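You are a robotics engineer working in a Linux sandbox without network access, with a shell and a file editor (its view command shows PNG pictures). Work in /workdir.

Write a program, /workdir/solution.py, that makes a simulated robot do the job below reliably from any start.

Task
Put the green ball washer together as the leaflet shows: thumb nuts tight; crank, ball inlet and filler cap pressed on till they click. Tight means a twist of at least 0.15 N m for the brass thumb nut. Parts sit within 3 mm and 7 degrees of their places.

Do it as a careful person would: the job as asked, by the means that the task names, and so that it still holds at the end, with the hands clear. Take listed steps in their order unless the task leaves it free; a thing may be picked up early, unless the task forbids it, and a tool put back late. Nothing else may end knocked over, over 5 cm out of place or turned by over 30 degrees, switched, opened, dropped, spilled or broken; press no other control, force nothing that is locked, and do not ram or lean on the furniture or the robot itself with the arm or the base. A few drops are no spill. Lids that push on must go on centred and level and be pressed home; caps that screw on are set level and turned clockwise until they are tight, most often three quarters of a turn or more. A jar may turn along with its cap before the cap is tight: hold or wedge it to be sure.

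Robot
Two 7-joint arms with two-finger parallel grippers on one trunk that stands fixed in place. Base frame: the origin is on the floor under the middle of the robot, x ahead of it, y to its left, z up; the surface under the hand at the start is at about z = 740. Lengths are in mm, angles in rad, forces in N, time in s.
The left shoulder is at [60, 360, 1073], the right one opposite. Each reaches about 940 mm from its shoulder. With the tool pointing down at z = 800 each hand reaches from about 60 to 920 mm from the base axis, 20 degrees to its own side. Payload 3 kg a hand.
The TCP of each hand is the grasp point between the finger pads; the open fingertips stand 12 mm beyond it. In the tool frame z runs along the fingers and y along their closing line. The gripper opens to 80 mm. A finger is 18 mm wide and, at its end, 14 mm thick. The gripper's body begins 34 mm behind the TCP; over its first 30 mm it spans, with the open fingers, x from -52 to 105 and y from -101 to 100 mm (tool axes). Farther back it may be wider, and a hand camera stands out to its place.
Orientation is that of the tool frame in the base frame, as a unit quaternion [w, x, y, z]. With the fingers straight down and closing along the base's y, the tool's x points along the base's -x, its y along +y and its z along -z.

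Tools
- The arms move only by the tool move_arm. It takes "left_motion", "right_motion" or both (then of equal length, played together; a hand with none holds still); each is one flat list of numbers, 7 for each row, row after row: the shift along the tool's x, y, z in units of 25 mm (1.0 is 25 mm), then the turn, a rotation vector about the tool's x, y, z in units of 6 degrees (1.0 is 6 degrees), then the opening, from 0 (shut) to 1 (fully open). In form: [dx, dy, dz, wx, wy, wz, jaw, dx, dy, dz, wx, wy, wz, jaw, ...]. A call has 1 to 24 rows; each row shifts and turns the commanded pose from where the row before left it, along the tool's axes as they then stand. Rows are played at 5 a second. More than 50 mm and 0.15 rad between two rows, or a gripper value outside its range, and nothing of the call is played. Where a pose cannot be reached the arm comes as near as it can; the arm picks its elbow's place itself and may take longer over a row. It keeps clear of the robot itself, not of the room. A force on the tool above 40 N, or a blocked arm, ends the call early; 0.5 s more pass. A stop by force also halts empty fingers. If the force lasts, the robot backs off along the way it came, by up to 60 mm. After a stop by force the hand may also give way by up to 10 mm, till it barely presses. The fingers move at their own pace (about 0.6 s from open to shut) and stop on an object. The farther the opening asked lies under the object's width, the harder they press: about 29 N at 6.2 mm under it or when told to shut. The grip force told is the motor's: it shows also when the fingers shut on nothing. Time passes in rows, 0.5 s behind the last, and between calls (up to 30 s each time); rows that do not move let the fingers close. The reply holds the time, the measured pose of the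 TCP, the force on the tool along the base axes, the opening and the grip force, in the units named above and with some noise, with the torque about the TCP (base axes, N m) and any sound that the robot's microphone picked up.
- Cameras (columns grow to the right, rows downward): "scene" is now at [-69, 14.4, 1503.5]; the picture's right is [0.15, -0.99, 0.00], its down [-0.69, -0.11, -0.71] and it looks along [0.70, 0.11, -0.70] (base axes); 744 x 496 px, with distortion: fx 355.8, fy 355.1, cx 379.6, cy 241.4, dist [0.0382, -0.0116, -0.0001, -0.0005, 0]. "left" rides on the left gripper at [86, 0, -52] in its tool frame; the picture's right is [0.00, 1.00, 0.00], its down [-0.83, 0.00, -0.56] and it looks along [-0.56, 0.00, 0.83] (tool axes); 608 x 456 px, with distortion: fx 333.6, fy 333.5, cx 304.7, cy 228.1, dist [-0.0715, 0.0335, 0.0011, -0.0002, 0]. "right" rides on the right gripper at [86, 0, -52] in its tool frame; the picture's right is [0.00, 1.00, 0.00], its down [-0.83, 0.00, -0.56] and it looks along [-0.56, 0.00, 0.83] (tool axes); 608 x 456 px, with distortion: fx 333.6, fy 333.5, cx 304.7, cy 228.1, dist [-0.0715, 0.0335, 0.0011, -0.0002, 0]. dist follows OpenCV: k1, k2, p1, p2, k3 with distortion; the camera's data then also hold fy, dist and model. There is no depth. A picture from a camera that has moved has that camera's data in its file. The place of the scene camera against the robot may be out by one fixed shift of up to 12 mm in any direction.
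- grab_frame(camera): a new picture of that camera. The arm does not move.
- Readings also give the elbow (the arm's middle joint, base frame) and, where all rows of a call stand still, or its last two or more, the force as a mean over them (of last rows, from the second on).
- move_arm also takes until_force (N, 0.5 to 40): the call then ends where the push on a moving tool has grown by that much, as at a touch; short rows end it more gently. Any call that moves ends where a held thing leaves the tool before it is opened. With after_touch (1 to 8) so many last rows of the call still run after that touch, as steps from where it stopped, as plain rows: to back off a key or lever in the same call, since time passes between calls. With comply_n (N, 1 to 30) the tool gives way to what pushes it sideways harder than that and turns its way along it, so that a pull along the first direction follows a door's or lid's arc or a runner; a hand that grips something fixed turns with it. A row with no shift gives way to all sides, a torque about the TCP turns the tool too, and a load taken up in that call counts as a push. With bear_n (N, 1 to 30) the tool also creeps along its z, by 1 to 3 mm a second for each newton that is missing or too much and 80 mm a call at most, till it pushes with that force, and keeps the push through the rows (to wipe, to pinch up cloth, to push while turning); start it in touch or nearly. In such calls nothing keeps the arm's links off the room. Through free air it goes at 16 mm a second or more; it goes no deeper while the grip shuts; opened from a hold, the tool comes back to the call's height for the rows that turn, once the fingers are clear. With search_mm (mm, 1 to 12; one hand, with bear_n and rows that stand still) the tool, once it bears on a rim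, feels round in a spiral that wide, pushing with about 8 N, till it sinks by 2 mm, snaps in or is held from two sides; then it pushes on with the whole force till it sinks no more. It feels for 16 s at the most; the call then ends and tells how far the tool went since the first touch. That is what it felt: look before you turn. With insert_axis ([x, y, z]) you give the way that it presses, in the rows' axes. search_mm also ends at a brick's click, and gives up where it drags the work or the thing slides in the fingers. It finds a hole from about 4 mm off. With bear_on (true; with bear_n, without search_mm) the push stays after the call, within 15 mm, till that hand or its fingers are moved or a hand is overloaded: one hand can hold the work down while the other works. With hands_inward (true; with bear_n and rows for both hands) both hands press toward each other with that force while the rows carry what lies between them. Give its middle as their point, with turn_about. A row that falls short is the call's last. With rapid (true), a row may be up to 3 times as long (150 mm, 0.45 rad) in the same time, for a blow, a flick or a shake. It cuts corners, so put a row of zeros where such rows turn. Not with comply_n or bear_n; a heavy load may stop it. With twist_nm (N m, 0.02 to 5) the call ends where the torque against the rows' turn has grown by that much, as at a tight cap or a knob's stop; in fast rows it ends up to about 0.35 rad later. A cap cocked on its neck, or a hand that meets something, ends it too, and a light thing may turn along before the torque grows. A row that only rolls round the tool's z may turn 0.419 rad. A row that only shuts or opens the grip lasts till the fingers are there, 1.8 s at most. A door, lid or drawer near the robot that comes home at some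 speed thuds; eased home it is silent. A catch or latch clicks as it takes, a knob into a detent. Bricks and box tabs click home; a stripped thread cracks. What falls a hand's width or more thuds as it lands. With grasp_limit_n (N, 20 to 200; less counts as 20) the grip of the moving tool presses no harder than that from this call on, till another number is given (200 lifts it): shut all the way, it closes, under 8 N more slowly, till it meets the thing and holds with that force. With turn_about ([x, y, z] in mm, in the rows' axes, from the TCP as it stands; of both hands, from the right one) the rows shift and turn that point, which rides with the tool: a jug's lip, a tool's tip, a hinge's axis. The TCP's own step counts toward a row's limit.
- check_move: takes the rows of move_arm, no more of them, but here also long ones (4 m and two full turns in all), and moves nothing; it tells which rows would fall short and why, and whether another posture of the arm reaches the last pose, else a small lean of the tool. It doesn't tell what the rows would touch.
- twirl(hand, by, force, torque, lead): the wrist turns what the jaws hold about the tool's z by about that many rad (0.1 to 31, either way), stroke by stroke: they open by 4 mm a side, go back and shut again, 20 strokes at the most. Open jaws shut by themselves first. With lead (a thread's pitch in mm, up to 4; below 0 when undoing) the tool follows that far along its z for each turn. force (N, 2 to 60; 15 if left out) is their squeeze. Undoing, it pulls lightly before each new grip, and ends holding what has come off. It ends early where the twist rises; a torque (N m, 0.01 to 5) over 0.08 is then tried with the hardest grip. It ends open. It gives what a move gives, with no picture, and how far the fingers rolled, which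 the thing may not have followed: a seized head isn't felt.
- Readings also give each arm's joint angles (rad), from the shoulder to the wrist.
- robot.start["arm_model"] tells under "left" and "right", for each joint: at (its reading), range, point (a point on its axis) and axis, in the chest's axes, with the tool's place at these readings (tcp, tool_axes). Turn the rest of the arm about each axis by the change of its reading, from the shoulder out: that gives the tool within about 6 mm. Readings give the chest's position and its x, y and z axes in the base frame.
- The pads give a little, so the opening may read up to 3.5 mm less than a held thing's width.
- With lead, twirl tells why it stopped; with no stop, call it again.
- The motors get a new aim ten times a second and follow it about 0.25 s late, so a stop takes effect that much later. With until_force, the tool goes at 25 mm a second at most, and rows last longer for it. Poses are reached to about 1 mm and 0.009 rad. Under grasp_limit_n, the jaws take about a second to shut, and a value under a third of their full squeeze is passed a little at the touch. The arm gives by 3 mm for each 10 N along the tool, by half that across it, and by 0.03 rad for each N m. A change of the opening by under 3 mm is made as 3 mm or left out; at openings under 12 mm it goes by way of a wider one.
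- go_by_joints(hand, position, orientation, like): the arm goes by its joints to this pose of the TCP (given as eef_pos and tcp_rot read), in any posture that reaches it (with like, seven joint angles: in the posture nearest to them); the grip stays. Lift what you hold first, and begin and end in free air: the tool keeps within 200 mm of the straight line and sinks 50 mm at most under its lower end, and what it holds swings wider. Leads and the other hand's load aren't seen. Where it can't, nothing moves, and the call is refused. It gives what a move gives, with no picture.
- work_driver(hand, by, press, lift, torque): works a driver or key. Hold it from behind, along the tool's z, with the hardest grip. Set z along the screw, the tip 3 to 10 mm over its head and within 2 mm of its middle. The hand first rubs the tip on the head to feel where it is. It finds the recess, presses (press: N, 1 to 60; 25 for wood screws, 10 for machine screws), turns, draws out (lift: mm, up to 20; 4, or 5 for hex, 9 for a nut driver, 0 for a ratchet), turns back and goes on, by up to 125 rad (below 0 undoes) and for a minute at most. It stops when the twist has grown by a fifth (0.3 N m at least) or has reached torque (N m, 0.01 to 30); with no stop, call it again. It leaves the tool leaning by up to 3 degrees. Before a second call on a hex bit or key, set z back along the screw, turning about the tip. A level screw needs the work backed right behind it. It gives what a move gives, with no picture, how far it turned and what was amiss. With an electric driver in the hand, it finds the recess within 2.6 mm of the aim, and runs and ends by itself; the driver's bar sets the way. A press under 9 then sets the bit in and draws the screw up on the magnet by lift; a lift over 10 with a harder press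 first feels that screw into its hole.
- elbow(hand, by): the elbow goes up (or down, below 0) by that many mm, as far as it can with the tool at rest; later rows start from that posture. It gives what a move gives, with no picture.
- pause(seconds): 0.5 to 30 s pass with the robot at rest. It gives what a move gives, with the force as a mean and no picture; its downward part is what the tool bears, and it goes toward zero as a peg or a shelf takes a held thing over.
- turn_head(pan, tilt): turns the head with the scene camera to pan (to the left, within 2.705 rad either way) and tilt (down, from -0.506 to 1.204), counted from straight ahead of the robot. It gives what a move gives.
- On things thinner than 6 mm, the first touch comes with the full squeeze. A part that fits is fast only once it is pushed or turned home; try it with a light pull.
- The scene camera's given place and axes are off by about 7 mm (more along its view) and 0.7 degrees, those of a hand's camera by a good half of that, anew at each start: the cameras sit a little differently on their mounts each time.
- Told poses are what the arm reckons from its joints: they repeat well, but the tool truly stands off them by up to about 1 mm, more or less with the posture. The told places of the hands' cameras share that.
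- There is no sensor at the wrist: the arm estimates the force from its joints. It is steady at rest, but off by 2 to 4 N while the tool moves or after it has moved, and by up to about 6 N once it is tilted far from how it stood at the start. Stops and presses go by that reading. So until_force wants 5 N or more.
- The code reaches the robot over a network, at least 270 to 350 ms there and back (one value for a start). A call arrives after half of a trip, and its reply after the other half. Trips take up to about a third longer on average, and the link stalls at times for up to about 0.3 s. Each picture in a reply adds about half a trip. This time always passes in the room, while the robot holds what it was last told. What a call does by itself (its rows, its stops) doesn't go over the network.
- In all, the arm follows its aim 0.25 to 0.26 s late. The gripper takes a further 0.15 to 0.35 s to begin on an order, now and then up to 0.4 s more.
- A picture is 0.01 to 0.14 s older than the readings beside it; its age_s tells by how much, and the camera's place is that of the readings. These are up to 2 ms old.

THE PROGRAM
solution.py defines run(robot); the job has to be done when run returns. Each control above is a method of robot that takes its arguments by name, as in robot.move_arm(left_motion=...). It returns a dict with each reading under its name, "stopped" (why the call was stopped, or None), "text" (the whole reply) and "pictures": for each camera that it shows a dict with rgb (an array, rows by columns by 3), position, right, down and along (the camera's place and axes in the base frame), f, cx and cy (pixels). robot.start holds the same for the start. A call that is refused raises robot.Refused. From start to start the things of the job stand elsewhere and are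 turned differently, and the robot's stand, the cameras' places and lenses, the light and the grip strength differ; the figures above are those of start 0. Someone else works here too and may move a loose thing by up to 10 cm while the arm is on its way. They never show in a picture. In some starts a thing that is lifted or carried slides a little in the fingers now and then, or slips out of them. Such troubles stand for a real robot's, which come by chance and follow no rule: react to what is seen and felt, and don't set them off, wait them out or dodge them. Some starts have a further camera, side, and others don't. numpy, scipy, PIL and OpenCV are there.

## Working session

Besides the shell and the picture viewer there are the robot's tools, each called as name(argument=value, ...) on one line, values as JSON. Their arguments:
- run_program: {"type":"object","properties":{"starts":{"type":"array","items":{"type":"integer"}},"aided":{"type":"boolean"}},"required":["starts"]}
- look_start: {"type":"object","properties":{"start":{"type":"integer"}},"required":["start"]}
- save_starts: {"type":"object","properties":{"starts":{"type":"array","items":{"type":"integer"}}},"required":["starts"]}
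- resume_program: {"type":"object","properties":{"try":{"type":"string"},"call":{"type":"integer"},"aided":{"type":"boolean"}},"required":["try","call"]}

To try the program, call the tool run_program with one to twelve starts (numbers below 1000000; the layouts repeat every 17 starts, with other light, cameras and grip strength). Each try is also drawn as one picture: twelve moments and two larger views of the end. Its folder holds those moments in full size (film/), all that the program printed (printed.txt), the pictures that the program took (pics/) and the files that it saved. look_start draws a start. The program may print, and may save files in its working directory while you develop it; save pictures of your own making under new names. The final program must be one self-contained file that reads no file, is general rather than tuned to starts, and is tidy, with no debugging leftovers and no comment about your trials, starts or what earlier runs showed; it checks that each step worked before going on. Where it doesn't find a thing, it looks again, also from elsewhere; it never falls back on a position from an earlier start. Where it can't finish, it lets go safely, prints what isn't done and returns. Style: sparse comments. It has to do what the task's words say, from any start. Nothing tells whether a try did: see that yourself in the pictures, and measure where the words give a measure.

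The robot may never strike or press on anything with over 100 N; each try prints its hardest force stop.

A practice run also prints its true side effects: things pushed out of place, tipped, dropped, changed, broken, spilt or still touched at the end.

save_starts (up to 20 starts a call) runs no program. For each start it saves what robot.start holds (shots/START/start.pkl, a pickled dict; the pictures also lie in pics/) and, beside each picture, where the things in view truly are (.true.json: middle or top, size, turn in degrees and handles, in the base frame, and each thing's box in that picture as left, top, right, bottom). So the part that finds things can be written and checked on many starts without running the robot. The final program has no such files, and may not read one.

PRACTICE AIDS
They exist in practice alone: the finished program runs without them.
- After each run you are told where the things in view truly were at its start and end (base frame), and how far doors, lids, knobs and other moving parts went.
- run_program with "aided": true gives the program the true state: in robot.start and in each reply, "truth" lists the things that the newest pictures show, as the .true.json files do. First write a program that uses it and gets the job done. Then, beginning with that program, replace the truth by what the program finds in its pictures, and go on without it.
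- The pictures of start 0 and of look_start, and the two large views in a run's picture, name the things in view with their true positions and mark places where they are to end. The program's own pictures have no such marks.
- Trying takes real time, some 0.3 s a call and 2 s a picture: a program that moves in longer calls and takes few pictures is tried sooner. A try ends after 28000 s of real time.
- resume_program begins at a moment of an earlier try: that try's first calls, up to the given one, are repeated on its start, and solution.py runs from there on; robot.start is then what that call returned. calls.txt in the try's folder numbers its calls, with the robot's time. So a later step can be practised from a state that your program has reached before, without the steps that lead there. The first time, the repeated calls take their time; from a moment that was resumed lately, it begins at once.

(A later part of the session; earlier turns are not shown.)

```bash
cd /workdir && sed -n 1,420p solution.py
```

```text
"""Assembles the green ball washer with two arms and their hand cameras."""
import re
from collections import Counter, namedtuple
from functools import cached_property, lru_cache
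from itertools import product

import cv2
import numpy as np
from scipy.optimize import least_squares
from scipy.spatial import Delaunay, cKDTree
from scipy.spatial.distance import cdist
from scipy.spatial.transform import Rotation

X, Y, Z = np.eye(3)
inv = np.linalg.inv
rad = np.radians


# ---------------------------------------------------------------- poses

def unit(v):
    return v / np.maximum(np.linalg.norm(v, axis=-1, keepdims=True), 1e-9)


def shift(x=0.0, y=0.0, z=0.0):
    T = np.eye(4)
    T[:3, 3] = x, y, z
    return T


def turn(vector):
    T = np.eye(4)
    T[:3, :3] = cv2.Rodrigues(np.asarray(vector, float))[0]
    return T


def rx(deg):
    return turn(X * rad(deg))


def ry(deg):
    return turn(Y * rad(deg))


def rz(deg):
    return turn(Z * rad(deg))


def twist(v):
    """A small motion: three shifts in mm, then a rotation vector in degrees."""
    return shift(*v[:3]) @ turn(rad(v[3:6]))


def twists(*axes):
    """All small motions made of the values given for each of the six numbers."""
    v = np.stack(np.meshgrid(*axes, indexing='ij'), -1).reshape(-1, 6).astype(float)
    T = np.tile(np.eye(4), (len(v), 1, 1))
    T[:, :3, :3], T[:, :3, 3] = Rotation.from_rotvec(rad(v[:, 3:])).as_matrix(), v[:, :3]
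    return T


def spread(most, step):
    return np.arange(-round(most / step), round(most / step) + 1) * step


def pose_of(position, axes):
    u, _, vt = np.linalg.svd(np.asarray(axes, float))
    T = shift(*position)
    T[:3, :3] = u @ vt
    return T


def distance(A, B):
    return np.linalg.norm(A[:3, 3] - B[:3, 3])


def rotvec(T):
    return Rotation.from_matrix(T[:3, :3]).as_rotvec()


def angle(A, B):
    return np.degrees(np.linalg.norm(rotvec(inv(A) @ B)))


def apply(T, points):
    return points @ T[:3, :3].T + T[:3, 3]


def placed(T, position):
    T = T.copy()
    T[:3, 3] = position
    return T


def between(A, B, part):
    return placed(A @ turn(rotvec(inv(A) @ B) * part), A[:3, 3] + (B[:3, 3] - A[:3, 3]) * part)


def heading(T):
    return np.degrees(np.arctan2(T[1, 0] - T[0, 1], T[0, 0] + T[1, 1]))


DOWN = ry(180)
ALONG_X = np.array([[0, 0, 1, 0], [1, 0, 0, 0], [0, 1, 0, 0], [0, 0, 0, 1.0]])
ALONG_Y = np.array([[1, 0, 0, 0], [0, 0, 1, 0], [0, 1, 0, 0], [0, 0, 0, 1.0]])


# ---------------------------------------------------------------- solids

def arc(x, y, radius, start=0.0, stop=360.0, count=24, closed=False):
    a = rad(np.linspace(start, stop, count, endpoint=closed))
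    return np.c_[x + radius * np.cos(a), y + radius * np.sin(a)]


class Solid:
    """A union of convex prisms, with points sampled on its edges and its skin."""

    def __init__(self, step=2.0, bevel=0.3):
        self.step, self.bevel = step, bevel
        self.hulls, self.bounds, self.colours, self.prints, self.lines, self.patches = ([] for _ in range(6))

    def add_edge(self, T, a, b, n1, n2, radius, kind=0):
        count = max(1, round(np.linalg.norm(b - a) / self.step))
        points = apply(T, a + np.outer((np.arange(count) + 0.5) / count, b - a))
        rest = np.r_[(np.array([unit(b - a), n1, n2]) @ T[:3, :3].T).ravel(), radius, kind]
        self.lines.append(np.c_[points, np.tile(rest, (count, 1))])

    def prism(self, outline, low, high, colour, T=np.eye(4), bevel=None, edges=True):
        bevel = self.bevel if bevel is None else bevel
        a = np.c_[np.array(outline, float), np.zeros(len(outline))]
        if np.cross(a, np.roll(a, -1, 0))[:, 2].sum() < 0:
            a = a[::-1]
        b = np.roll(a, -1, 0)
        out = unit(np.cross(b - a, Z))
        normals = np.r_[out, [Z, -Z]] @ T[:3, :3].T
        offsets = np.r_[(out * a).sum(1), high, -low] + normals @ T[:3, 3]
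        self.hulls.append((normals, offsets))
        self.bounds.append(apply(T, np.r_[a + low * Z, a + high * Z]))
        self.colours.append(colour)
        levels = np.linspace(low, high, max(2, round((high - low) / self.step)) * 2 + 1)[1::2]
        for i in range(len(a)):
            count = max(1, round(np.linalg.norm(b[i] - a[i]) / self.step))
            row = a[i] + np.outer((np.arange(count) + 0.5) / count, b[i] - a[i])
            self.add_skin(T, (row[:, None] + levels[:, None] * Z).reshape(-1, 3), out[i], colour)
            if edges:
                self.add_edge(T, a[i] + high * Z, b[i] + high * Z, out[i], Z, bevel)
                self.add_edge(T, a[i] + low * Z, b[i] + low * Z, out[i], -Z, bevel)
                smooth = out[i] @ out[i - 1] > 0.9
                self.add_edge(T, a[i] + low * Z, a[i] + high * Z, out[i - 1], out[i], bevel, kind=smooth)
        axes = [np.linspace(p, q, max(1, round((q - p) / self.step)) * 2 + 1)[1::2]
                for p, q in zip(a.min(0), a.max(0))]
        grid = np.stack(np.meshgrid(*axes), -1).reshape(-1, 3)
        grid = grid[(grid @ out.T < (out * a).sum(1)).all(1)]
        self.add_skin(T, grid + high * Z, Z, colour)
        self.add_skin(T, grid + low * Z, -Z, colour)

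    def add_skin(self, T, points, normal, colour):
        self.patches.append(np.c_[apply(T, points), np.tile(np.r_[T[:3, :3] @ normal, colour], (len(points), 1))])

    def box(self, x0, x1, y0, y1, z0, z1, colour, **how):
        self.prism([(x0, y0), (x1, y0), (x1, y1), (x0, y1)], z0, z1, colour, **how)

    def rod(self, x, y, radius, low, high, colour, **how):
        self.prism(arc(x, y, radius * 1.003, count=28), low, high, colour, **how)

    def tube(self, inner, outer, low, high, colour):
        a, b = arc(0, 0, inner * 1.002, count=32), arc(0, 0, outer * 1.002, count=32)
        for i in range(32):
            self.prism([a[i], b[i], b[i - 1], a[i - 1]], low, high, colour, edges=False)
            for ring, sign in ((a, -1), (b, 1)):
                p, q, r = np.c_[ring[[i - 2, i - 1, i]], np.zeros(3)]
                before, out = sign * unit(p + q), sign * unit(q + r)
                self.add_edge(np.eye(4), q + high * Z, r + high * Z, out, Z, self.bevel)
                self.add_edge(np.eye(4), q + low * Z, r + low * Z, out, -Z, self.bevel)
                if sign > 0:
                    self.add_edge(np.eye(4), q + low * Z, q + high * Z, before, out, self.bevel, kind=1)

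    def mark(self, outline, level, T=np.eye(4), side=1, colour=None):
        """An outline on a flat face: the rim of a hole or the border of a print."""
        a = np.c_[np.array(outline, float), np.full(len(outline), level)]
        for p, q in zip(a, np.roll(a, -1, 0)):
            self.add_edge(T, p, q, side * Z, side * Z, 0.0, kind=2)
        if colour:
            self.prints.append((apply(T, a), side * T[:3, 2], colour))

    def depth(self, points):
        """About how far points lie outside the solid; negative inside."""
        return np.maximum.reduceat(points @ self.normals.T - self.offsets, self.first, axis=1).min(1)

    def finish(self):
        self.normals = np.concatenate([h[0] for h in self.hulls]).astype(np.float32)
        self.offsets = np.concatenate([h[1] for h in self.hulls]).astype(np.float32)
        self.first = np.cumsum([0] + [len(h[1]) for h in self.hulls[:-1]])
        self.corners = np.concatenate(self.bounds)
        self.cuts = np.cumsum([len(b) for b in self.bounds])[:-1]
        self.middle = (self.corners.min(0) + self.corners.max(0)) / 2
        self.radius = np.linalg.norm(self.corners - self.middle, axis=1).max()
        e = np.concatenate(self.lines or [np.zeros((0, 14))])
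        p, n1, n2 = e[:, :3], e[:, 6:9], e[:, 9:12]
        free = self.depth(p + 0.02 * (n1 + n2)) > 0
        for a, b in ((n1, n2), (n2, n1)):
            free &= self.depth(p + 0.02 * a - 0.1 * unit(b - a * (a * b).sum(1, keepdims=True))) > 0
        self.edges = e[free | (e[:, 13] == 2)]
        skin = np.concatenate(self.patches)
        self.skin = skin[self.depth(skin[:, :3] + 0.1 * skin[:, 3:6]) > 0]
        cloud = np.r_[self.edges[:, :3], self.skin[:, :3]]
        self.cloud = cloud[np.unique(np.floor(cloud / 3.5), axis=0, return_index=True)[1]].astype(np.float32)
        return self

    def hides(self, eye, points):
        """Which points the solid covers as seen from the eye."""
        near = (self.normals @ eye - self.offsets).astype(np.float32)
        rate = (points - eye).astype(np.float32) @ self.normals.T
        rate[np.abs(rate) < 1e-6] = 1e-6
        at = -near / rate
        enter = np.maximum.reduceat(np.where(rate < 0, at, 0), self.first, axis=1)
        leave = np.minimum.reduceat(np.where(rate > 0, at, 1), self.first, axis=1)
        return (enter < leave).any(1)

    def seen_edges(self, eye):
        """Visible edge points, their directions, and how rounded they look (0 for outlines and marks)."""
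        e = self.edges
        f1, f2 = (((eye - e[:, :3]) * e[:, k:k + 3]).sum(1) > 0 for k in (6, 9))
        rim = f1 != f2
        keep = rim | (f1 & (e[:, 13] != 1))
        e, rim = e[keep], rim[keep]
        p, along, n1, n2, radius = e[:, :3], e[:, 3:6], e[:, 6:9], e[:, 9:12], e[:, 12:13]
        side = unit(np.cross(along, eye - p))
        out = np.where(rim[:, None], side * np.sign((side * (n1 + n2)).sum(1, keepdims=True)), unit(n1 + n2))
        free = ~self.hides(eye, p + 0.1 * out + 0.3 * unit(eye - p))
        p = p + radius * (out - (n1 + n2) / (1 + (n1 * n2).sum(1, keepdims=True)))
        return p[free], along[free], np.where(rim, 0, radius[:, 0])[free]

    def seen_skin(self, eye, most=400):
        s = self.skin[(unit(eye - self.skin[:, :3]) * self.skin[:, 3:6]).sum(1) > 0.15]
        s = s[np.linspace(0, len(s) - 1, min(most, len(s))).astype(int)]
        return s[~self.hides(eye, s[:, :3] + 0.2 * s[:, 3:6])]


# ---------------------------------------------------------------- shapes, in mm: x away from the robot, y left, z up

TABLE, GREEN, BLUE, YELLOW, RED, BLACK, PALE, WOOD, SLATE = range(9)


def make_tub():
    s = Solid(4.0, 0.2)
    s.box(-97.8, 97.8, -71.5, 71.5, 0, 8.5, GREEN, bevel=2)
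    for a in (1, -1):
        s.box(a * 85, a * 90, -55, 55, 8.5, 99, GREEN, bevel=1)
        s.box(a * 70, a * 85, -30, 30, 8.5, 37.2, GREEN, bevel=1.5)
        wall = sorted((a * 50, a * 55))
        s.box(-12.2, 12.2, *wall, 8.5, 51, GREEN)
        for b in (1, -1):
            s.prism([(b * 12.2, 8.5), (b * 85, 8.5), (b * 85, 99), (b * 14.2, 99), (b * 12.2, 97)], *wall, GREEN, ALONG_Y)
            s.box(b * 66, b * 84, a * 55, a * 72, 83, 97.5, GREEN, bevel=1.5)
            s.rod(b * 75, a * 63, 3, 97.5, 116, PALE, bevel=1)
            s.box(a * 76.6, a * 85, b * 25.7, b * 30, 37.2, 75, GREEN)
            s.box(a * 76.6, a * 78.6, b * 20.7, b * 25.7, 37.2, 75, GREEN)
    s.mark([(-30.3, 35), (30.3, 35), (30.3, 86), (-30.3, 86)], -90.2, ALONG_X, side=-1, colour=YELLOW)
    return s.finish()


def make_bearing(height, colour, level):
    s = Solid(1.5, 0.3)
    groove = arc(0, 0, 5.6, 0, 180, 7, closed=True)
    for (x0, z0), (x1, z1) in zip(groove, groove[1:]):
        s.prism([(x0, level(z0)), (x1, level(z1)), (x1, level(height)), (x0, level(height))], -6.9, 6.9, colour, ALONG_Y)
    for a in (1, -1):
        s.box(a * 5.6, a * 11.5, -6.9, 6.9, 0, height, colour)
        rim = np.array([a * 5.6, 0, level(0)])
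        s.add_edge(np.eye(4), rim - 6.9 * Y, rim + 6.9 * Y, -a * X, (level(0) - level(1)) * Z, s.bevel, kind=2)
        for b in (1, -1):
            s.box(a * 11.5, a * 16.8, b * 3.1, b * 6.9, 0, height, colour)
    return s.finish()


def make_pad():
    s = Solid(2.0, 0.9)
    s.box(-2, 2, -24.75, 24.75, 0, 59.6, SLATE)
    s.prism([(-16, -18.5), (-2, -17.2), (-2, 17.2), (-16, 18.5)], 0.4, 44.2, BLUE)
    return s.finish()


def make_roller():
    s = Solid(2.0, 0.3)
    for low, high in ((-80.7, -21.7), (21.7, 61)):
        s.rod(0, 0, 4.95, low, high, PALE, T=ALONG_Y)
    for y in (42.2, -42.2, -65.9):
        s.rod(0, 0, 7.95, y - 2.05, y + 2.05, PALE, T=ALONG_Y)
    s.rod(0, 0, 25.8, -21.7, 21.7, PALE, T=ALONG_Y, bevel=0.5)
    return s.finish()


def make_axle_end():
    """The long end of the roller's axle, which takes the crank."""
    s = Solid(1.0, 0.3)
    s.rod(0, 0, 4.95, -80.7, -64, PALE, T=ALONG_Y)
    s.rod(0, 0, 7.95, -67.95, -63.85, PALE, T=ALONG_Y)
    return s.finish()


def make_crank():
    s = Solid(1.5, 0.5)
    s.rod(0, 0, 10, -16, 0, PALE, T=ALONG_Y)
    plate = np.r_[arc(6, 5.6, 4, 0, 90, 5, True), arc(-6, 5.6, 4, 90, 180, 5, True), arc(0, -42, 10, 180, 360, 13, True)]
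    s.prism(plate, -20.4, -16, PALE, ALONG_Y)
    s.rod(0, -42, 8.3, -24.4, -20.4, RED, T=ALONG_Y, edges=False)
    s.rod(0, -42, 9.7, -54.3, -24.4, RED, T=ALONG_Y, bevel=1.6)
    s.mark(arc(0, 0, 5.25), 0, ALONG_Y)
    return s.finish()


def make_lid():
    s = Solid(3.0, 0.5)
    corners = ((1, 1, 0), (-1, 1, 90), (-1, -1, 180), (1, -1, 270))
    s.prism(np.concatenate([arc(a * 83, b * 66, 8, t, t + 90, 5, True) for a, b, t in corners]), 0, 5, GREEN)
    s.box(-1, 13, -35.3, 35.3, 5, 25, GREEN)
    s.mark([(3.6, -30.5), (8.3, -30.5), (8.3, 30.5), (3.6, 30.5)], 25)
    s.mark(arc(-47, 0, 25.3, count=48), 5)
    s.mark(arc(55, 0, 10.7), 5)
    for a, b, _ in corners:
        s.mark(arc(a * 75, b * 63, 3.6, count=12), 5)
    return s.finish()


def make_nut():
    s = Solid(1.5, 1.2)
    s.rod(0, 0, 11, 0, 12, YELLOW)
    s.mark(arc(0, 0, 3.5, count=14), 12)
    s.mark(arc(0, 0, 3.5, count=14), 0, side=-1)
    return s.finish()


def make_inlet():
    s = Solid(3.0, 0.5)
    s.tube(26.3, 29, 7, 31, YELLOW)
    s.tube(22, 24.8, 0, 7, YELLOW)
    return s.finish()


def make_cap():
    s = Solid(1.5, 2.0)
    s.rod(0, 0, 15, 7, 20, BLUE)
    s.rod(0, 0, 10, 0, 7, BLUE)
    return s.finish()


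def make_sign():
    s = Solid(2.0, 0.85)
    s.box(-2, 2, -29.7, 29.7, 0, 69.9, PALE)
    s.mark([(3.5, 44.5), (-18, 54), (3.5, 63.4)], -2.1, ALONG_X, side=-1, colour=RED)
    return s.finish()


def make_rest(colour, *boxes):
    s = Solid(4.0)
    for box in boxes:
        s.box(*box, colour, edges=False)
    return s.finish()


def make_leaflet():
    s = Solid(8.0)
    s.box(0, 4, -210, 210, 0, 302, PALE, T=ry(25), edges=False)
    s.mark([(-210, 0), (210, 0), (210, 302), (-210, 302)], 0, ry(25) @ ALONG_X, side=-1)
    return s.finish()


def make_finger():
    """What a finger may hide, with y counted from its pad's face."""
    s = Solid(8.0)
    s.box(-10.8, 10.8, -0.5, 15, -6.3, 10.3, BLACK, edges=False)
    s.prism([(7, -5), (16, -5), (30, -22), (30, -36), (8, -36)], -11.5, 11.5, BLACK, ALONG_X, edges=False)
    return s.finish()


def make_finger_marks():
    """The sharp edges of the open fingers' dark pads, as the hand's camera sees them."""
    s = Solid(0.7)
    s.box(-1, 1, -1, 1, 200, 201, BLACK, edges=False)
    for side in (1, -1):
        for a, b in (((-9.6, 43, -5), (-9.6, 47.5, -5)), ((9.6, 42.5, 9), (9.6, 47.5, 9)),
                     ((9.6, 48.85, -3), (9.6, 48.85, 7)), ((-7.6, 48.85, -5), (7.6, 48.85, -5))):
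            s.add_edge(np.eye(4), np.multiply(a, (1, side, 1)), np.multiply(b, (1, side, 1)), X, X, 0.0, kind=2)
    return s.finish()




class Hand:
    """The room that a gripper with its camera, and what it holds, takes up."""

    def __init__(self, opening, load=None):
        plain, half = np.eye(4), opening / 2
        boxes = [(plain, (-20.5, -102, -104), (20.5, 102, -34)), (plain, (-32, -36, -104), (32, 36, -48)),
                 (plain, (-53, -16, -82), (-20, 16, -44)), (plain, (28, -13, -106), (95, 13, -70)),
                 (shift(86, 0, -52) @ ry(-34), (-14, -16, -38), (14, 16, -9)),
                 (plain, (-26, -93, -142), (26, 0, -104)), (plain, (-11, 0, -122), (11, 96, -104))]
        boxes += [(rz(yaw), (-45, -19, -160), (45, 19, -104)) for yaw in (0, 45, 90, 135)]
        for side in (plain, rz(180)):
            boxes += [(side, (-9.5, half, -6), (9.5, half + 14, 12)), (side, (-10.5, half, -16), (10.5, half + 21, -6)),
                      (side, (-10.5, half, -34), (10.5, half + 27, -16))]
        if load:
            boxes.append((load[1], load[0].corners.min(0), load[0].corners.max(0)))
        frames = [T @ shift(*np.add(low, high) / 2) for T, low, high in boxes]
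        self.halves = np.float32([np.subtract(high, low) / 2 for _, low, high in boxes])
        self.axes = np.concatenate([T[:3, :3] for T in frames], 1).astype(np.float32)
        self.offsets = np.concatenate([T[:3, 3] @ T[:3, :3] for T in frames]).astype(np.float32)
        signs = np.array(list(np.ndindex(2, 2, 2))) * 2 - 1
        self.corners = np.concatenate([apply(T, signs * h) for T, h in zip(frames, self.halves)])

    def clearance(self, T, cloud, level, most=25.0):
        """The gap between the hand at T and the points of a cloud or the table."""
        points = apply(inv(T).astype(np.float32), cloud)
        points = points[((points > self.corners.min(0) - most) & (points < self.corners.max(0) + most)).all(1)]
        beyond = np.abs(points @ self.axes - self.offsets).reshape(len(points), len(self.halves), 3) - self.halves
        gap = np.sqrt(np.square(np.maximum(beyond, 0)).sum(2).min(initial=most ** 2))
        return min(gap, 2 * (apply(T, self.corners)[:, 2].min() - level))
```

```bash
cd /workdir && sed -n 276,325p runs/042_start179/log.txt | cut -c1-330
```

```text
  #149 373s move l n20 [727.6, -23.6, 870.0] F[-1.7, 0.5, -0.5]  o55.5 g0.0 q3 0.1  
  #150 375s move l n6 [727.8, -23.7, 839.6] F[0.0, -0.7, -1.1]  o55.5 g0.1 q3 0.1 {'until_force': 12.0} 
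  #151 pic left
     spot roller [731.  -22.6 766.5] up [0 0 1] yaw 30 0.87+0.80 vis 1.00 range 155 next [0 0 1] 0.76+0.61
     fit roller [-0.2 -0.0 -0.4 | -0.0 -0.0 0.0] share 0.82 like 0.97
     fit roller [0.3 -0.0 -0.6 | 0.0 -0.0 0.0] share 0.62 like 0.92
     axle [(np.float64(0.82), np.float64(0.41)), (np.float64(0.62), np.float64(-0.4))] [-0.2 -0.1 -0.4]
     observe 2.3s cran0.7 nut0.6 bear0.0 nut0.0 +roller LOST roller [734.53 -30.56 766.47]
PLAN roller 0.1s cost 6.8 left w44  tool [717.8 -18.8 782.1 | 39.0 10.5 -145.4] -> [720.0 150.1 826.5 | 0.0 -0.0 179.9]
  #152 381s move l n7 [717.7, -18.5, 841.2] F[-0.7, -0.5, -0.1]  o55.5 g0.1 q3 -0.2  
  #153 pic left
     fit roller [-0.1 -0.0 -0.3 | -0.0 0.0 0.0] share 0.80 like 0.98
     fit roller [0.1 -0.0 -0.3 | 0.0 -0.0 0.1] share 0.61 like 0.94
     axle [(np.float64(0.8), np.float64(0.41)), (np.float64(0.61), np.float64(-0.4))] [-0.1 -0.  -0.3]
     observe 0.4s nut0.0 roll0.4 
  #154 382s move l n1 [717.7, -18.4, 841.1] F[-0.5, -0.2, 0.1]  o55.5 g0.1 q3 -0.2  
  #155 386s move l n12 [718.0, -19.8, 783.5] F[-2.5, 0.8, 4.2]  o55.9 g0.7 q3 -0.2 {'until_force': 10} 
  #156 387s move l n1 [717.3, -19.4, 783.2] F[-1.5, 0.0, 1.8]  o43.7 g33.5 q3 -0.2  stopped in row 1 (left hand): the force on the tool passed its limit at 40 N (the readings are from after the stop); the commanded pose is now the measured one
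  #157 pic left
     fit roller [1.0 -0.1 -0.1 | -0.7 -0.0 -0.5] share 0.74 like 0.93
  #158 391s move l n10 [718.1, -19.7, 866.5] F[0.1, -1.4, -1.4]  o43.7 g33.9 q3 -0.2  
  #159 pic left
     fit roller [0.0 -0.0 -0.1 | -0.0 -0.0 -0.1] share 0.75 like 0.93
  #160 395s move l n13 [719.4, 149.6, 915.2] F[0.0, -0.9, -2.0]  o43.7 g34.2 q3 0.2  
  #161 397s move l n8 [719.1, 150.4, 875.3] F[-0.6, 0.4, 0.7]  o43.7 g33.8 q3 0.2 {'until_force': 12.0} 
  #162 pic left
     fit roller [0.0 0.0 0.0 | 0.0 -0.0 -0.0] share 0.84 like 0.87
     washer [-0.13 -0.17  0.07] [0.73]
  #163 399s move l n2 [719.2, 150.1, 868.3] F[-0.8, 0.2, 0.3]  o43.7 g34.1 q3 0.2  
  #164 401s move l n3 [718.9, 149.1, 869.4] F[-1.1, -0.5, -1.3]  o43.7 g34.3 q3 0.2  
  #165 402s move l n3 [719.1, 149.9, 869.3] F[-1.9, 0.2, -1.3]  o43.7 g33.3 q3 0.2  
  #166 405s move l n12 [719.5, 149.8, 828.6] F[-0.4, 0.1, -1.7]  o43.7 g34.4 q3 0.2 {'until_force': 8} 
   rise 1 left 0.4
  #167 407s move l n1 [719.6, 149.8, 828.8] F[-0.7, -0.3, -0.7]  o49.8 g0.0 q3 0.2  
  #168 410s move l n9 [718.9, 150.0, 891.7] F[-0.3, -0.3, -0.3]  o49.8 g0.1 q3 0.2  
  #169 pic left
     washer [ 0.17  0.04 -0.01] [0.86]
   seated 1.69 [0.0 -0.0 -0.7 | -0.1 0.2 -0.1] False [1.48 1.07 0.95 0.97 0.93 1.03 1.03 0.96 0.9 ]
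===== right upper bearing
PLAN right upper bearing 0.4s cost 2.0 left w13.8  tool [591.6 -172.4 767.0 | 0.0 -0.0 32.6] -> [719.6 97.5 835.6 | -0.0 -0.0 -0.0]
  #170 417s move l n24 [623.9, -91.0, 876.7] F[0.4, 1.6, -0.5]  o25.8 g0.1 q3 -0.3  
  #171 419s move l n8 [591.8, -172.6, 871.5] F[-0.7, 0.1, -0.4]  o25.8 g0.0 q3 -0.4  
  #172 421s move l n6 [591.7, -172.5, 841.8] F[-0.3, -0.8, 0.6]  o25.8 g0.1 q3 -0.4 {'until_force': 12.0} 
  #173 pic left
     spot thumb nut [ 591.1 -126.4  746.6] up [0 0 1] yaw 0 0.81+0.95 vis 1.00 range 192 
     spot thumb nut [ 631.7 -218.2  746.6] up [0 0 1] yaw 0 0.83+0.93 vis 1.00 range 190 
     spot upper bearing [ 592.  -171.9  756.1] up [0 0 1] yaw 32 0.88+0.91 vis 1.00 range 167 
     observe 0.4s cran0.0 nut0.6 +thumb nut +thumb nut +upper bearing 
  #174 423s move l n1 [591.6, -172.4, 841.9] F[-0.2, -0.8, 0.7]  o25.8 g0.0 q3 -0.4  
  #175 427s move l n15 [591.7, -172.6, 768.2] F[-0.6, 0.8, 1.0]  o25.8 g0.0 q3 -0.3 {'until_force': 10} 
```

```bash
cd /workdir && cat src/f_arm.py
```

```text
# ---------------------------------------------------------------- arms

WRIST_BALL = 52.0


class Trouble(Exception):
    """A step did not work out."""


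class Stuck(Exception):
    """The job cannot go on."""


class Chain:
    """The joints of one arm."""

    def __init__(self, model, chest, side):
        self.side = side
        self.rest, self.limits = np.array(model['at']), np.array(model['range'])
        self.limits[3, 0] = 0.48
        self.points = apply(chest, np.array(model['point']))
        self.axes = unit(np.array(model['axis']) @ chest[:3, :3].T)
        self.tool = chest @ pose_of(model['tcp'], np.transpose(model['tool_axes']))

    def frames(self, q):
        turns = Rotation.from_rotvec(((q - self.rest)[..., None] * self.axes).reshape(-1, 3)).as_matrix().reshape(-1, 7, 3, 3)
        R, t, points, axes = np.tile(np.eye(3), (len(q), 1, 1)), np.zeros((len(q), 3)), [], []
        for i in range(7):
            points.append(R @ self.points[i] + t)
            axes.append(R @ self.axes[i])
            R = R @ turns[:, i]
            t = points[-1] - R @ self.points[i]
        return R @ self.tool[:3, :3], R @ self.tool[:3, 3] + t, np.stack(points, 1), np.stack(axes, 1)

    def pose(self, q):
        R, t, _, _ = self.frames(q[None])
        return pose_of(t[0], R[0])

    def clearance(self, q, cloud):
        """The least gap, in some postures, between a cloud and the balls that enclose the wrist and the near forearm."""
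        R, tool, points, axes = self.frames(np.reshape(q, (-1, 7)))
        along, knuckle, forearm, inner = R[..., 2], points[:, 5], self.side * axes[:, 4], -self.side * axes[:, 5]
        spine = [tool - 247 * along, tool - 157 * along, tool - 207 * along, knuckle - 8 * inner, knuckle + 85 * inner,
                 knuckle + 170 * forearm + 20 * inner, knuckle + 260 * forearm]
        centres = np.concatenate([np.linspace(a, b, 5) for a, b in zip(spine, spine[1:])]).reshape(-1, 3)
        high = cloud[cloud[:, 2] > centres[:, 2].min() - WRIST_BALL - 30]
        return cdist(high, centres).min(initial=np.inf) - WRIST_BALL

    def solve(self, goals):
        """Joint angles, elbow up, for each tool pose, and a cost that is infinite where it is out of reach."""
        goals = np.reshape(goals, (-1, 4, 4))
        q = np.tile([0, 0.4, 0, 1.5, 0, 1.2, 0.0], (len(goals), 1))
        away = goals[:, :3, 3] - self.points[0]
        q[:, 0] = np.arctan2(away[:, 1], away[:, 0]) * self.axes[0, 2]
        R, _, _, axes = self.frames(q)
        q[:, 6] = np.arctan2((np.cross(R[..., 0], goals[:, :3, 0]) * axes[:, 6]).sum(1), (R[..., 0] * goals[:, :3, 0]).sum(1))
        free = [0, 1, 3, 4, 5, 6]
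        for _ in range(22):
            R, p, points, axes = self.frames(q)
            miss = np.c_[(goals[:, :3, 3] - p) / 300, Rotation.from_matrix(goals[:, :3, :3] @ R.transpose(0, 2, 1)).as_rotvec()]
            J = np.concatenate([np.cross(axes, p[:, None] - points) / 300, axes], 2)[:, free]
            step = np.linalg.solve(J @ J.transpose(0, 2, 1) + 1e-3 * np.eye(6), J @ miss[..., None])[..., 0]
            q[:, free] += step / np.maximum(1, np.abs(step).max(1, keepdims=True) / 0.4)
            q[:, :6] = np.clip(q[:, :6], *self.limits[:6].T)
        q[:, 6] = (q[:, 6] - self.limits[6].mean() + np.pi) % (2 * np.pi) + self.limits[6].mean() - np.pi
        room = np.minimum(q - self.limits[:, 0], self.limits[:, 1] - q).min(1)
        cost = 40 * np.maximum(0, 0.5 - room) + 2 * np.abs(q[:, 4]) + 0.8 * np.abs(q[:, 6])
        return q, np.where((np.linalg.norm(miss, axis=1) < 0.003) & (room > 0.12), cost, np.inf)

    def turnings(self, start, goal):
        """Ways to turn the hand from one pose to another: straight, as the joints would, or by way of pointing down."""
        def halfway(poses):
            return self.pose(self.solve(poses)[0].mean(0))

        plumb = [placed(rz(heading(T @ DOWN)) @ DOWN, T[:3, 3]) for T in (start, goal)]
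        return [[start, goal], [start, halfway([start, goal]), goal], [start, plumb[0], halfway(plumb), plumb[1], goal]]


def waypoints(track, heights, turns):
    """Poses along a track over the table, going from one height to another and evenly through some orientations."""
    marks = np.cumsum(np.r_[0, np.linalg.norm(np.diff(track, axis=0), axis=1) + 1e-6])
    marks, poses = marks / marks[-1], []
    for part in np.union1d(marks, np.linspace(0, 1, len(turns))):
        k = min(int(part * (len(turns) - 1)), len(turns) - 2)
        place = [*(np.interp(part, marks, values) for values in track.T), np.interp(part, (0, 1), heights)]
        poses.append(placed(between(turns[k], turns[k + 1], part * (len(turns) - 1) - k), place))
    return poses


def line(start, goal, speed, turn_rate=38.0):
    """Poses along a straight move, one for each fifth of a second."""
    count = max(1, int(np.ceil(5 * max(distance(start, goal) / speed, angle(start, goal) / turn_rate))))
    steps = np.r_[0.35, 0.7, np.ones(count - 2), 0.7, 0.35] if speed > 40 and count > 1 else np.ones(count)
    return [between(start, goal, part) for part in np.cumsum(steps) / steps.sum()]


class Arm:
    """One arm: what it reads, where its camera sits and what it holds."""

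    def __init__(self, robot, name):
        self.robot, self.name = robot, name
        start = robot.start
        self.side = 1 if name == 'left' else -1
        chest = pose_of(start['chest position'], np.transpose(start['chest axes']))
        self.chain = Chain(start['arm_model'][name], chest, self.side)
        self.read(start)
        self.aim, self.jaw = self.pose, 80.0
        self.mount, self.camera_error = inv(self.pose) @ View(start['pictures'][name]).told, np.eye(4)
        self.bias, self.hue = np.zeros(3), None
        self.held = self.grip = self.width = self.least = self.origin = self.first_look = None
        self.parked = self.clicked = False

    def read(self, reply):
        w, *xyz = reply[self.name + '_tcp_rot']
        self.pose = pose_of(reply[self.name + '_eef_pos'], Rotation.from_quat([*xyz, w]).as_matrix())
        self.force = np.array(reply[self.name + '_wrist_force'])
        self.moment = np.array(reply[self.name + '_moment'])  #dbg
        self.opening = reply[self.name + '_opening']
        self.joints = np.array(reply[self.name + '_joint angles'])
        if re.search('heard:.*(snap|click)', reply['text']):
            self.clicked = True
        return reply

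    def lost_grip(self):
        return self.opening < self.least

    @property
    def hand(self):
        return Hand(max(self.jaw, self.opening), self.held and (self.held.kind.solid, self.grip))

    def play(self, poses, touching=False, **how):
        """Runs through poses, one a row, from the pose last aimed at. Returns why it stopped early, or None."""
        for first in range(0, len(poses), 24):
            path = [self.aim, *poses[first:first + 24]]
            steps = [inv(a) @ b for a, b in zip(path, path[1:])]
            rows = [float(v) for step in steps for v in (*step[:3, 3] / 25, *rotvec(step) / rad(6), self.jaw / 80)]
            try:
                stopped = self.read(self.robot.move_arm(**{self.name + '_motion': rows}, **how))['stopped']
            except self.robot.Refused as refusal:
                raise Trouble(f'a move was refused: {refusal}') from None
            if stopped:
                fine = [between(a, b, part) for a, b in zip(path, path[1:]) for part in np.linspace(0, 1, 12)]
                near = min(fine, key=lambda T: distance(T, self.pose) + angle(T, self.pose))
                self.aim = near if 'until_force' in how and distance(near, self.pose) < 3 else self.pose
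            elif not touching and (distance(path[-1], self.pose) > 6 or angle(path[-1], self.pose) > 5):
                self.aim, stopped = self.pose, 'fell short'
            else:
                self.aim = between(path[-1], self.pose, 0 if touching else 0.4)
            if self.held and ('left the tool' in str(stopped) or self.lost_grip()):
                self.opening = 0.0
                raise Trouble(f'the {self.held.kind.name} slipped out of the fingers')
            if stopped:
                return stopped
        return None

    def move(self, goal, speed=120.0, **how):
        return self.play(line(self.aim, goal, speed), **how)

    def feel(self, goal, force=12.0, speed=25.0):
        """Moves slowly till a touch; returns how far from the goal it ended."""
        self.move(goal, speed, touching=True, until_force=force)
        return distance(self.pose, goal)

    def search(self, way, width):
        """Feels round on a rim for the hole."""
        self.play([self.aim] * 3, True, bear_n=6, search_mm=width, insert_axis=[float(v) for v in way @ self.aim[:3, :3]])
        self.aim = self.pose

    def rise(self, height):
        clear = shift(z=min(height, 20)) @ self.aim
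        self.play(line(self.aim, clear, 30) + line(clear, shift(z=height) @ self.aim, 80))

    def wrist_passes(self, cloud, depth):
        """Whether the wrist stays clear when the hand sinks that far, if need be with the elbow raised."""
        if self.chain.clearance(self.joints, cloud + depth * Z) < 8:
            self.read(self.robot.elbow(hand=self.name, by=200))
        return self.chain.clearance(self.joints, cloud + depth * Z) > 3

    def swing(self, goal):
        """Goes to a pose by the joints, into the usual posture; tells whether a way was found."""
        x, y, z, w = Rotation.from_matrix(goal[:3, :3]).as_quat().tolist()
        try:
            self.read(self.robot.go_by_joints(hand=self.name, position=goal[:3, 3].tolist(), orientation=[w, x, y, z],
                                              like=self.chain.solve(goal)[0][0].tolist()))
        except self.robot.Refused:
            return False
        self.aim = self.pose
        return True

    def set_jaw(self, opening):
        if opening != self.jaw:
            self.jaw = float(np.clip(opening, 0, 80))
            self.play([self.aim], touching=True)

    def line_up(self, goal, way):
        """Comes to a goal from one side till the reading is in line with it, since the arm sticks in tiny moves."""
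        aim = goal
        for _ in range(4):
            back = shift(*5 * way) @ aim
            self.play(line(self.aim, back, 25) + line(back, aim, 25), touching=True)
            miss = np.cross(way, np.cross((goal - self.pose)[:3, 3], way))
            if np.linalg.norm(miss) < 0.35:
                break
            aim = shift(*0.7 * miss) @ aim
```

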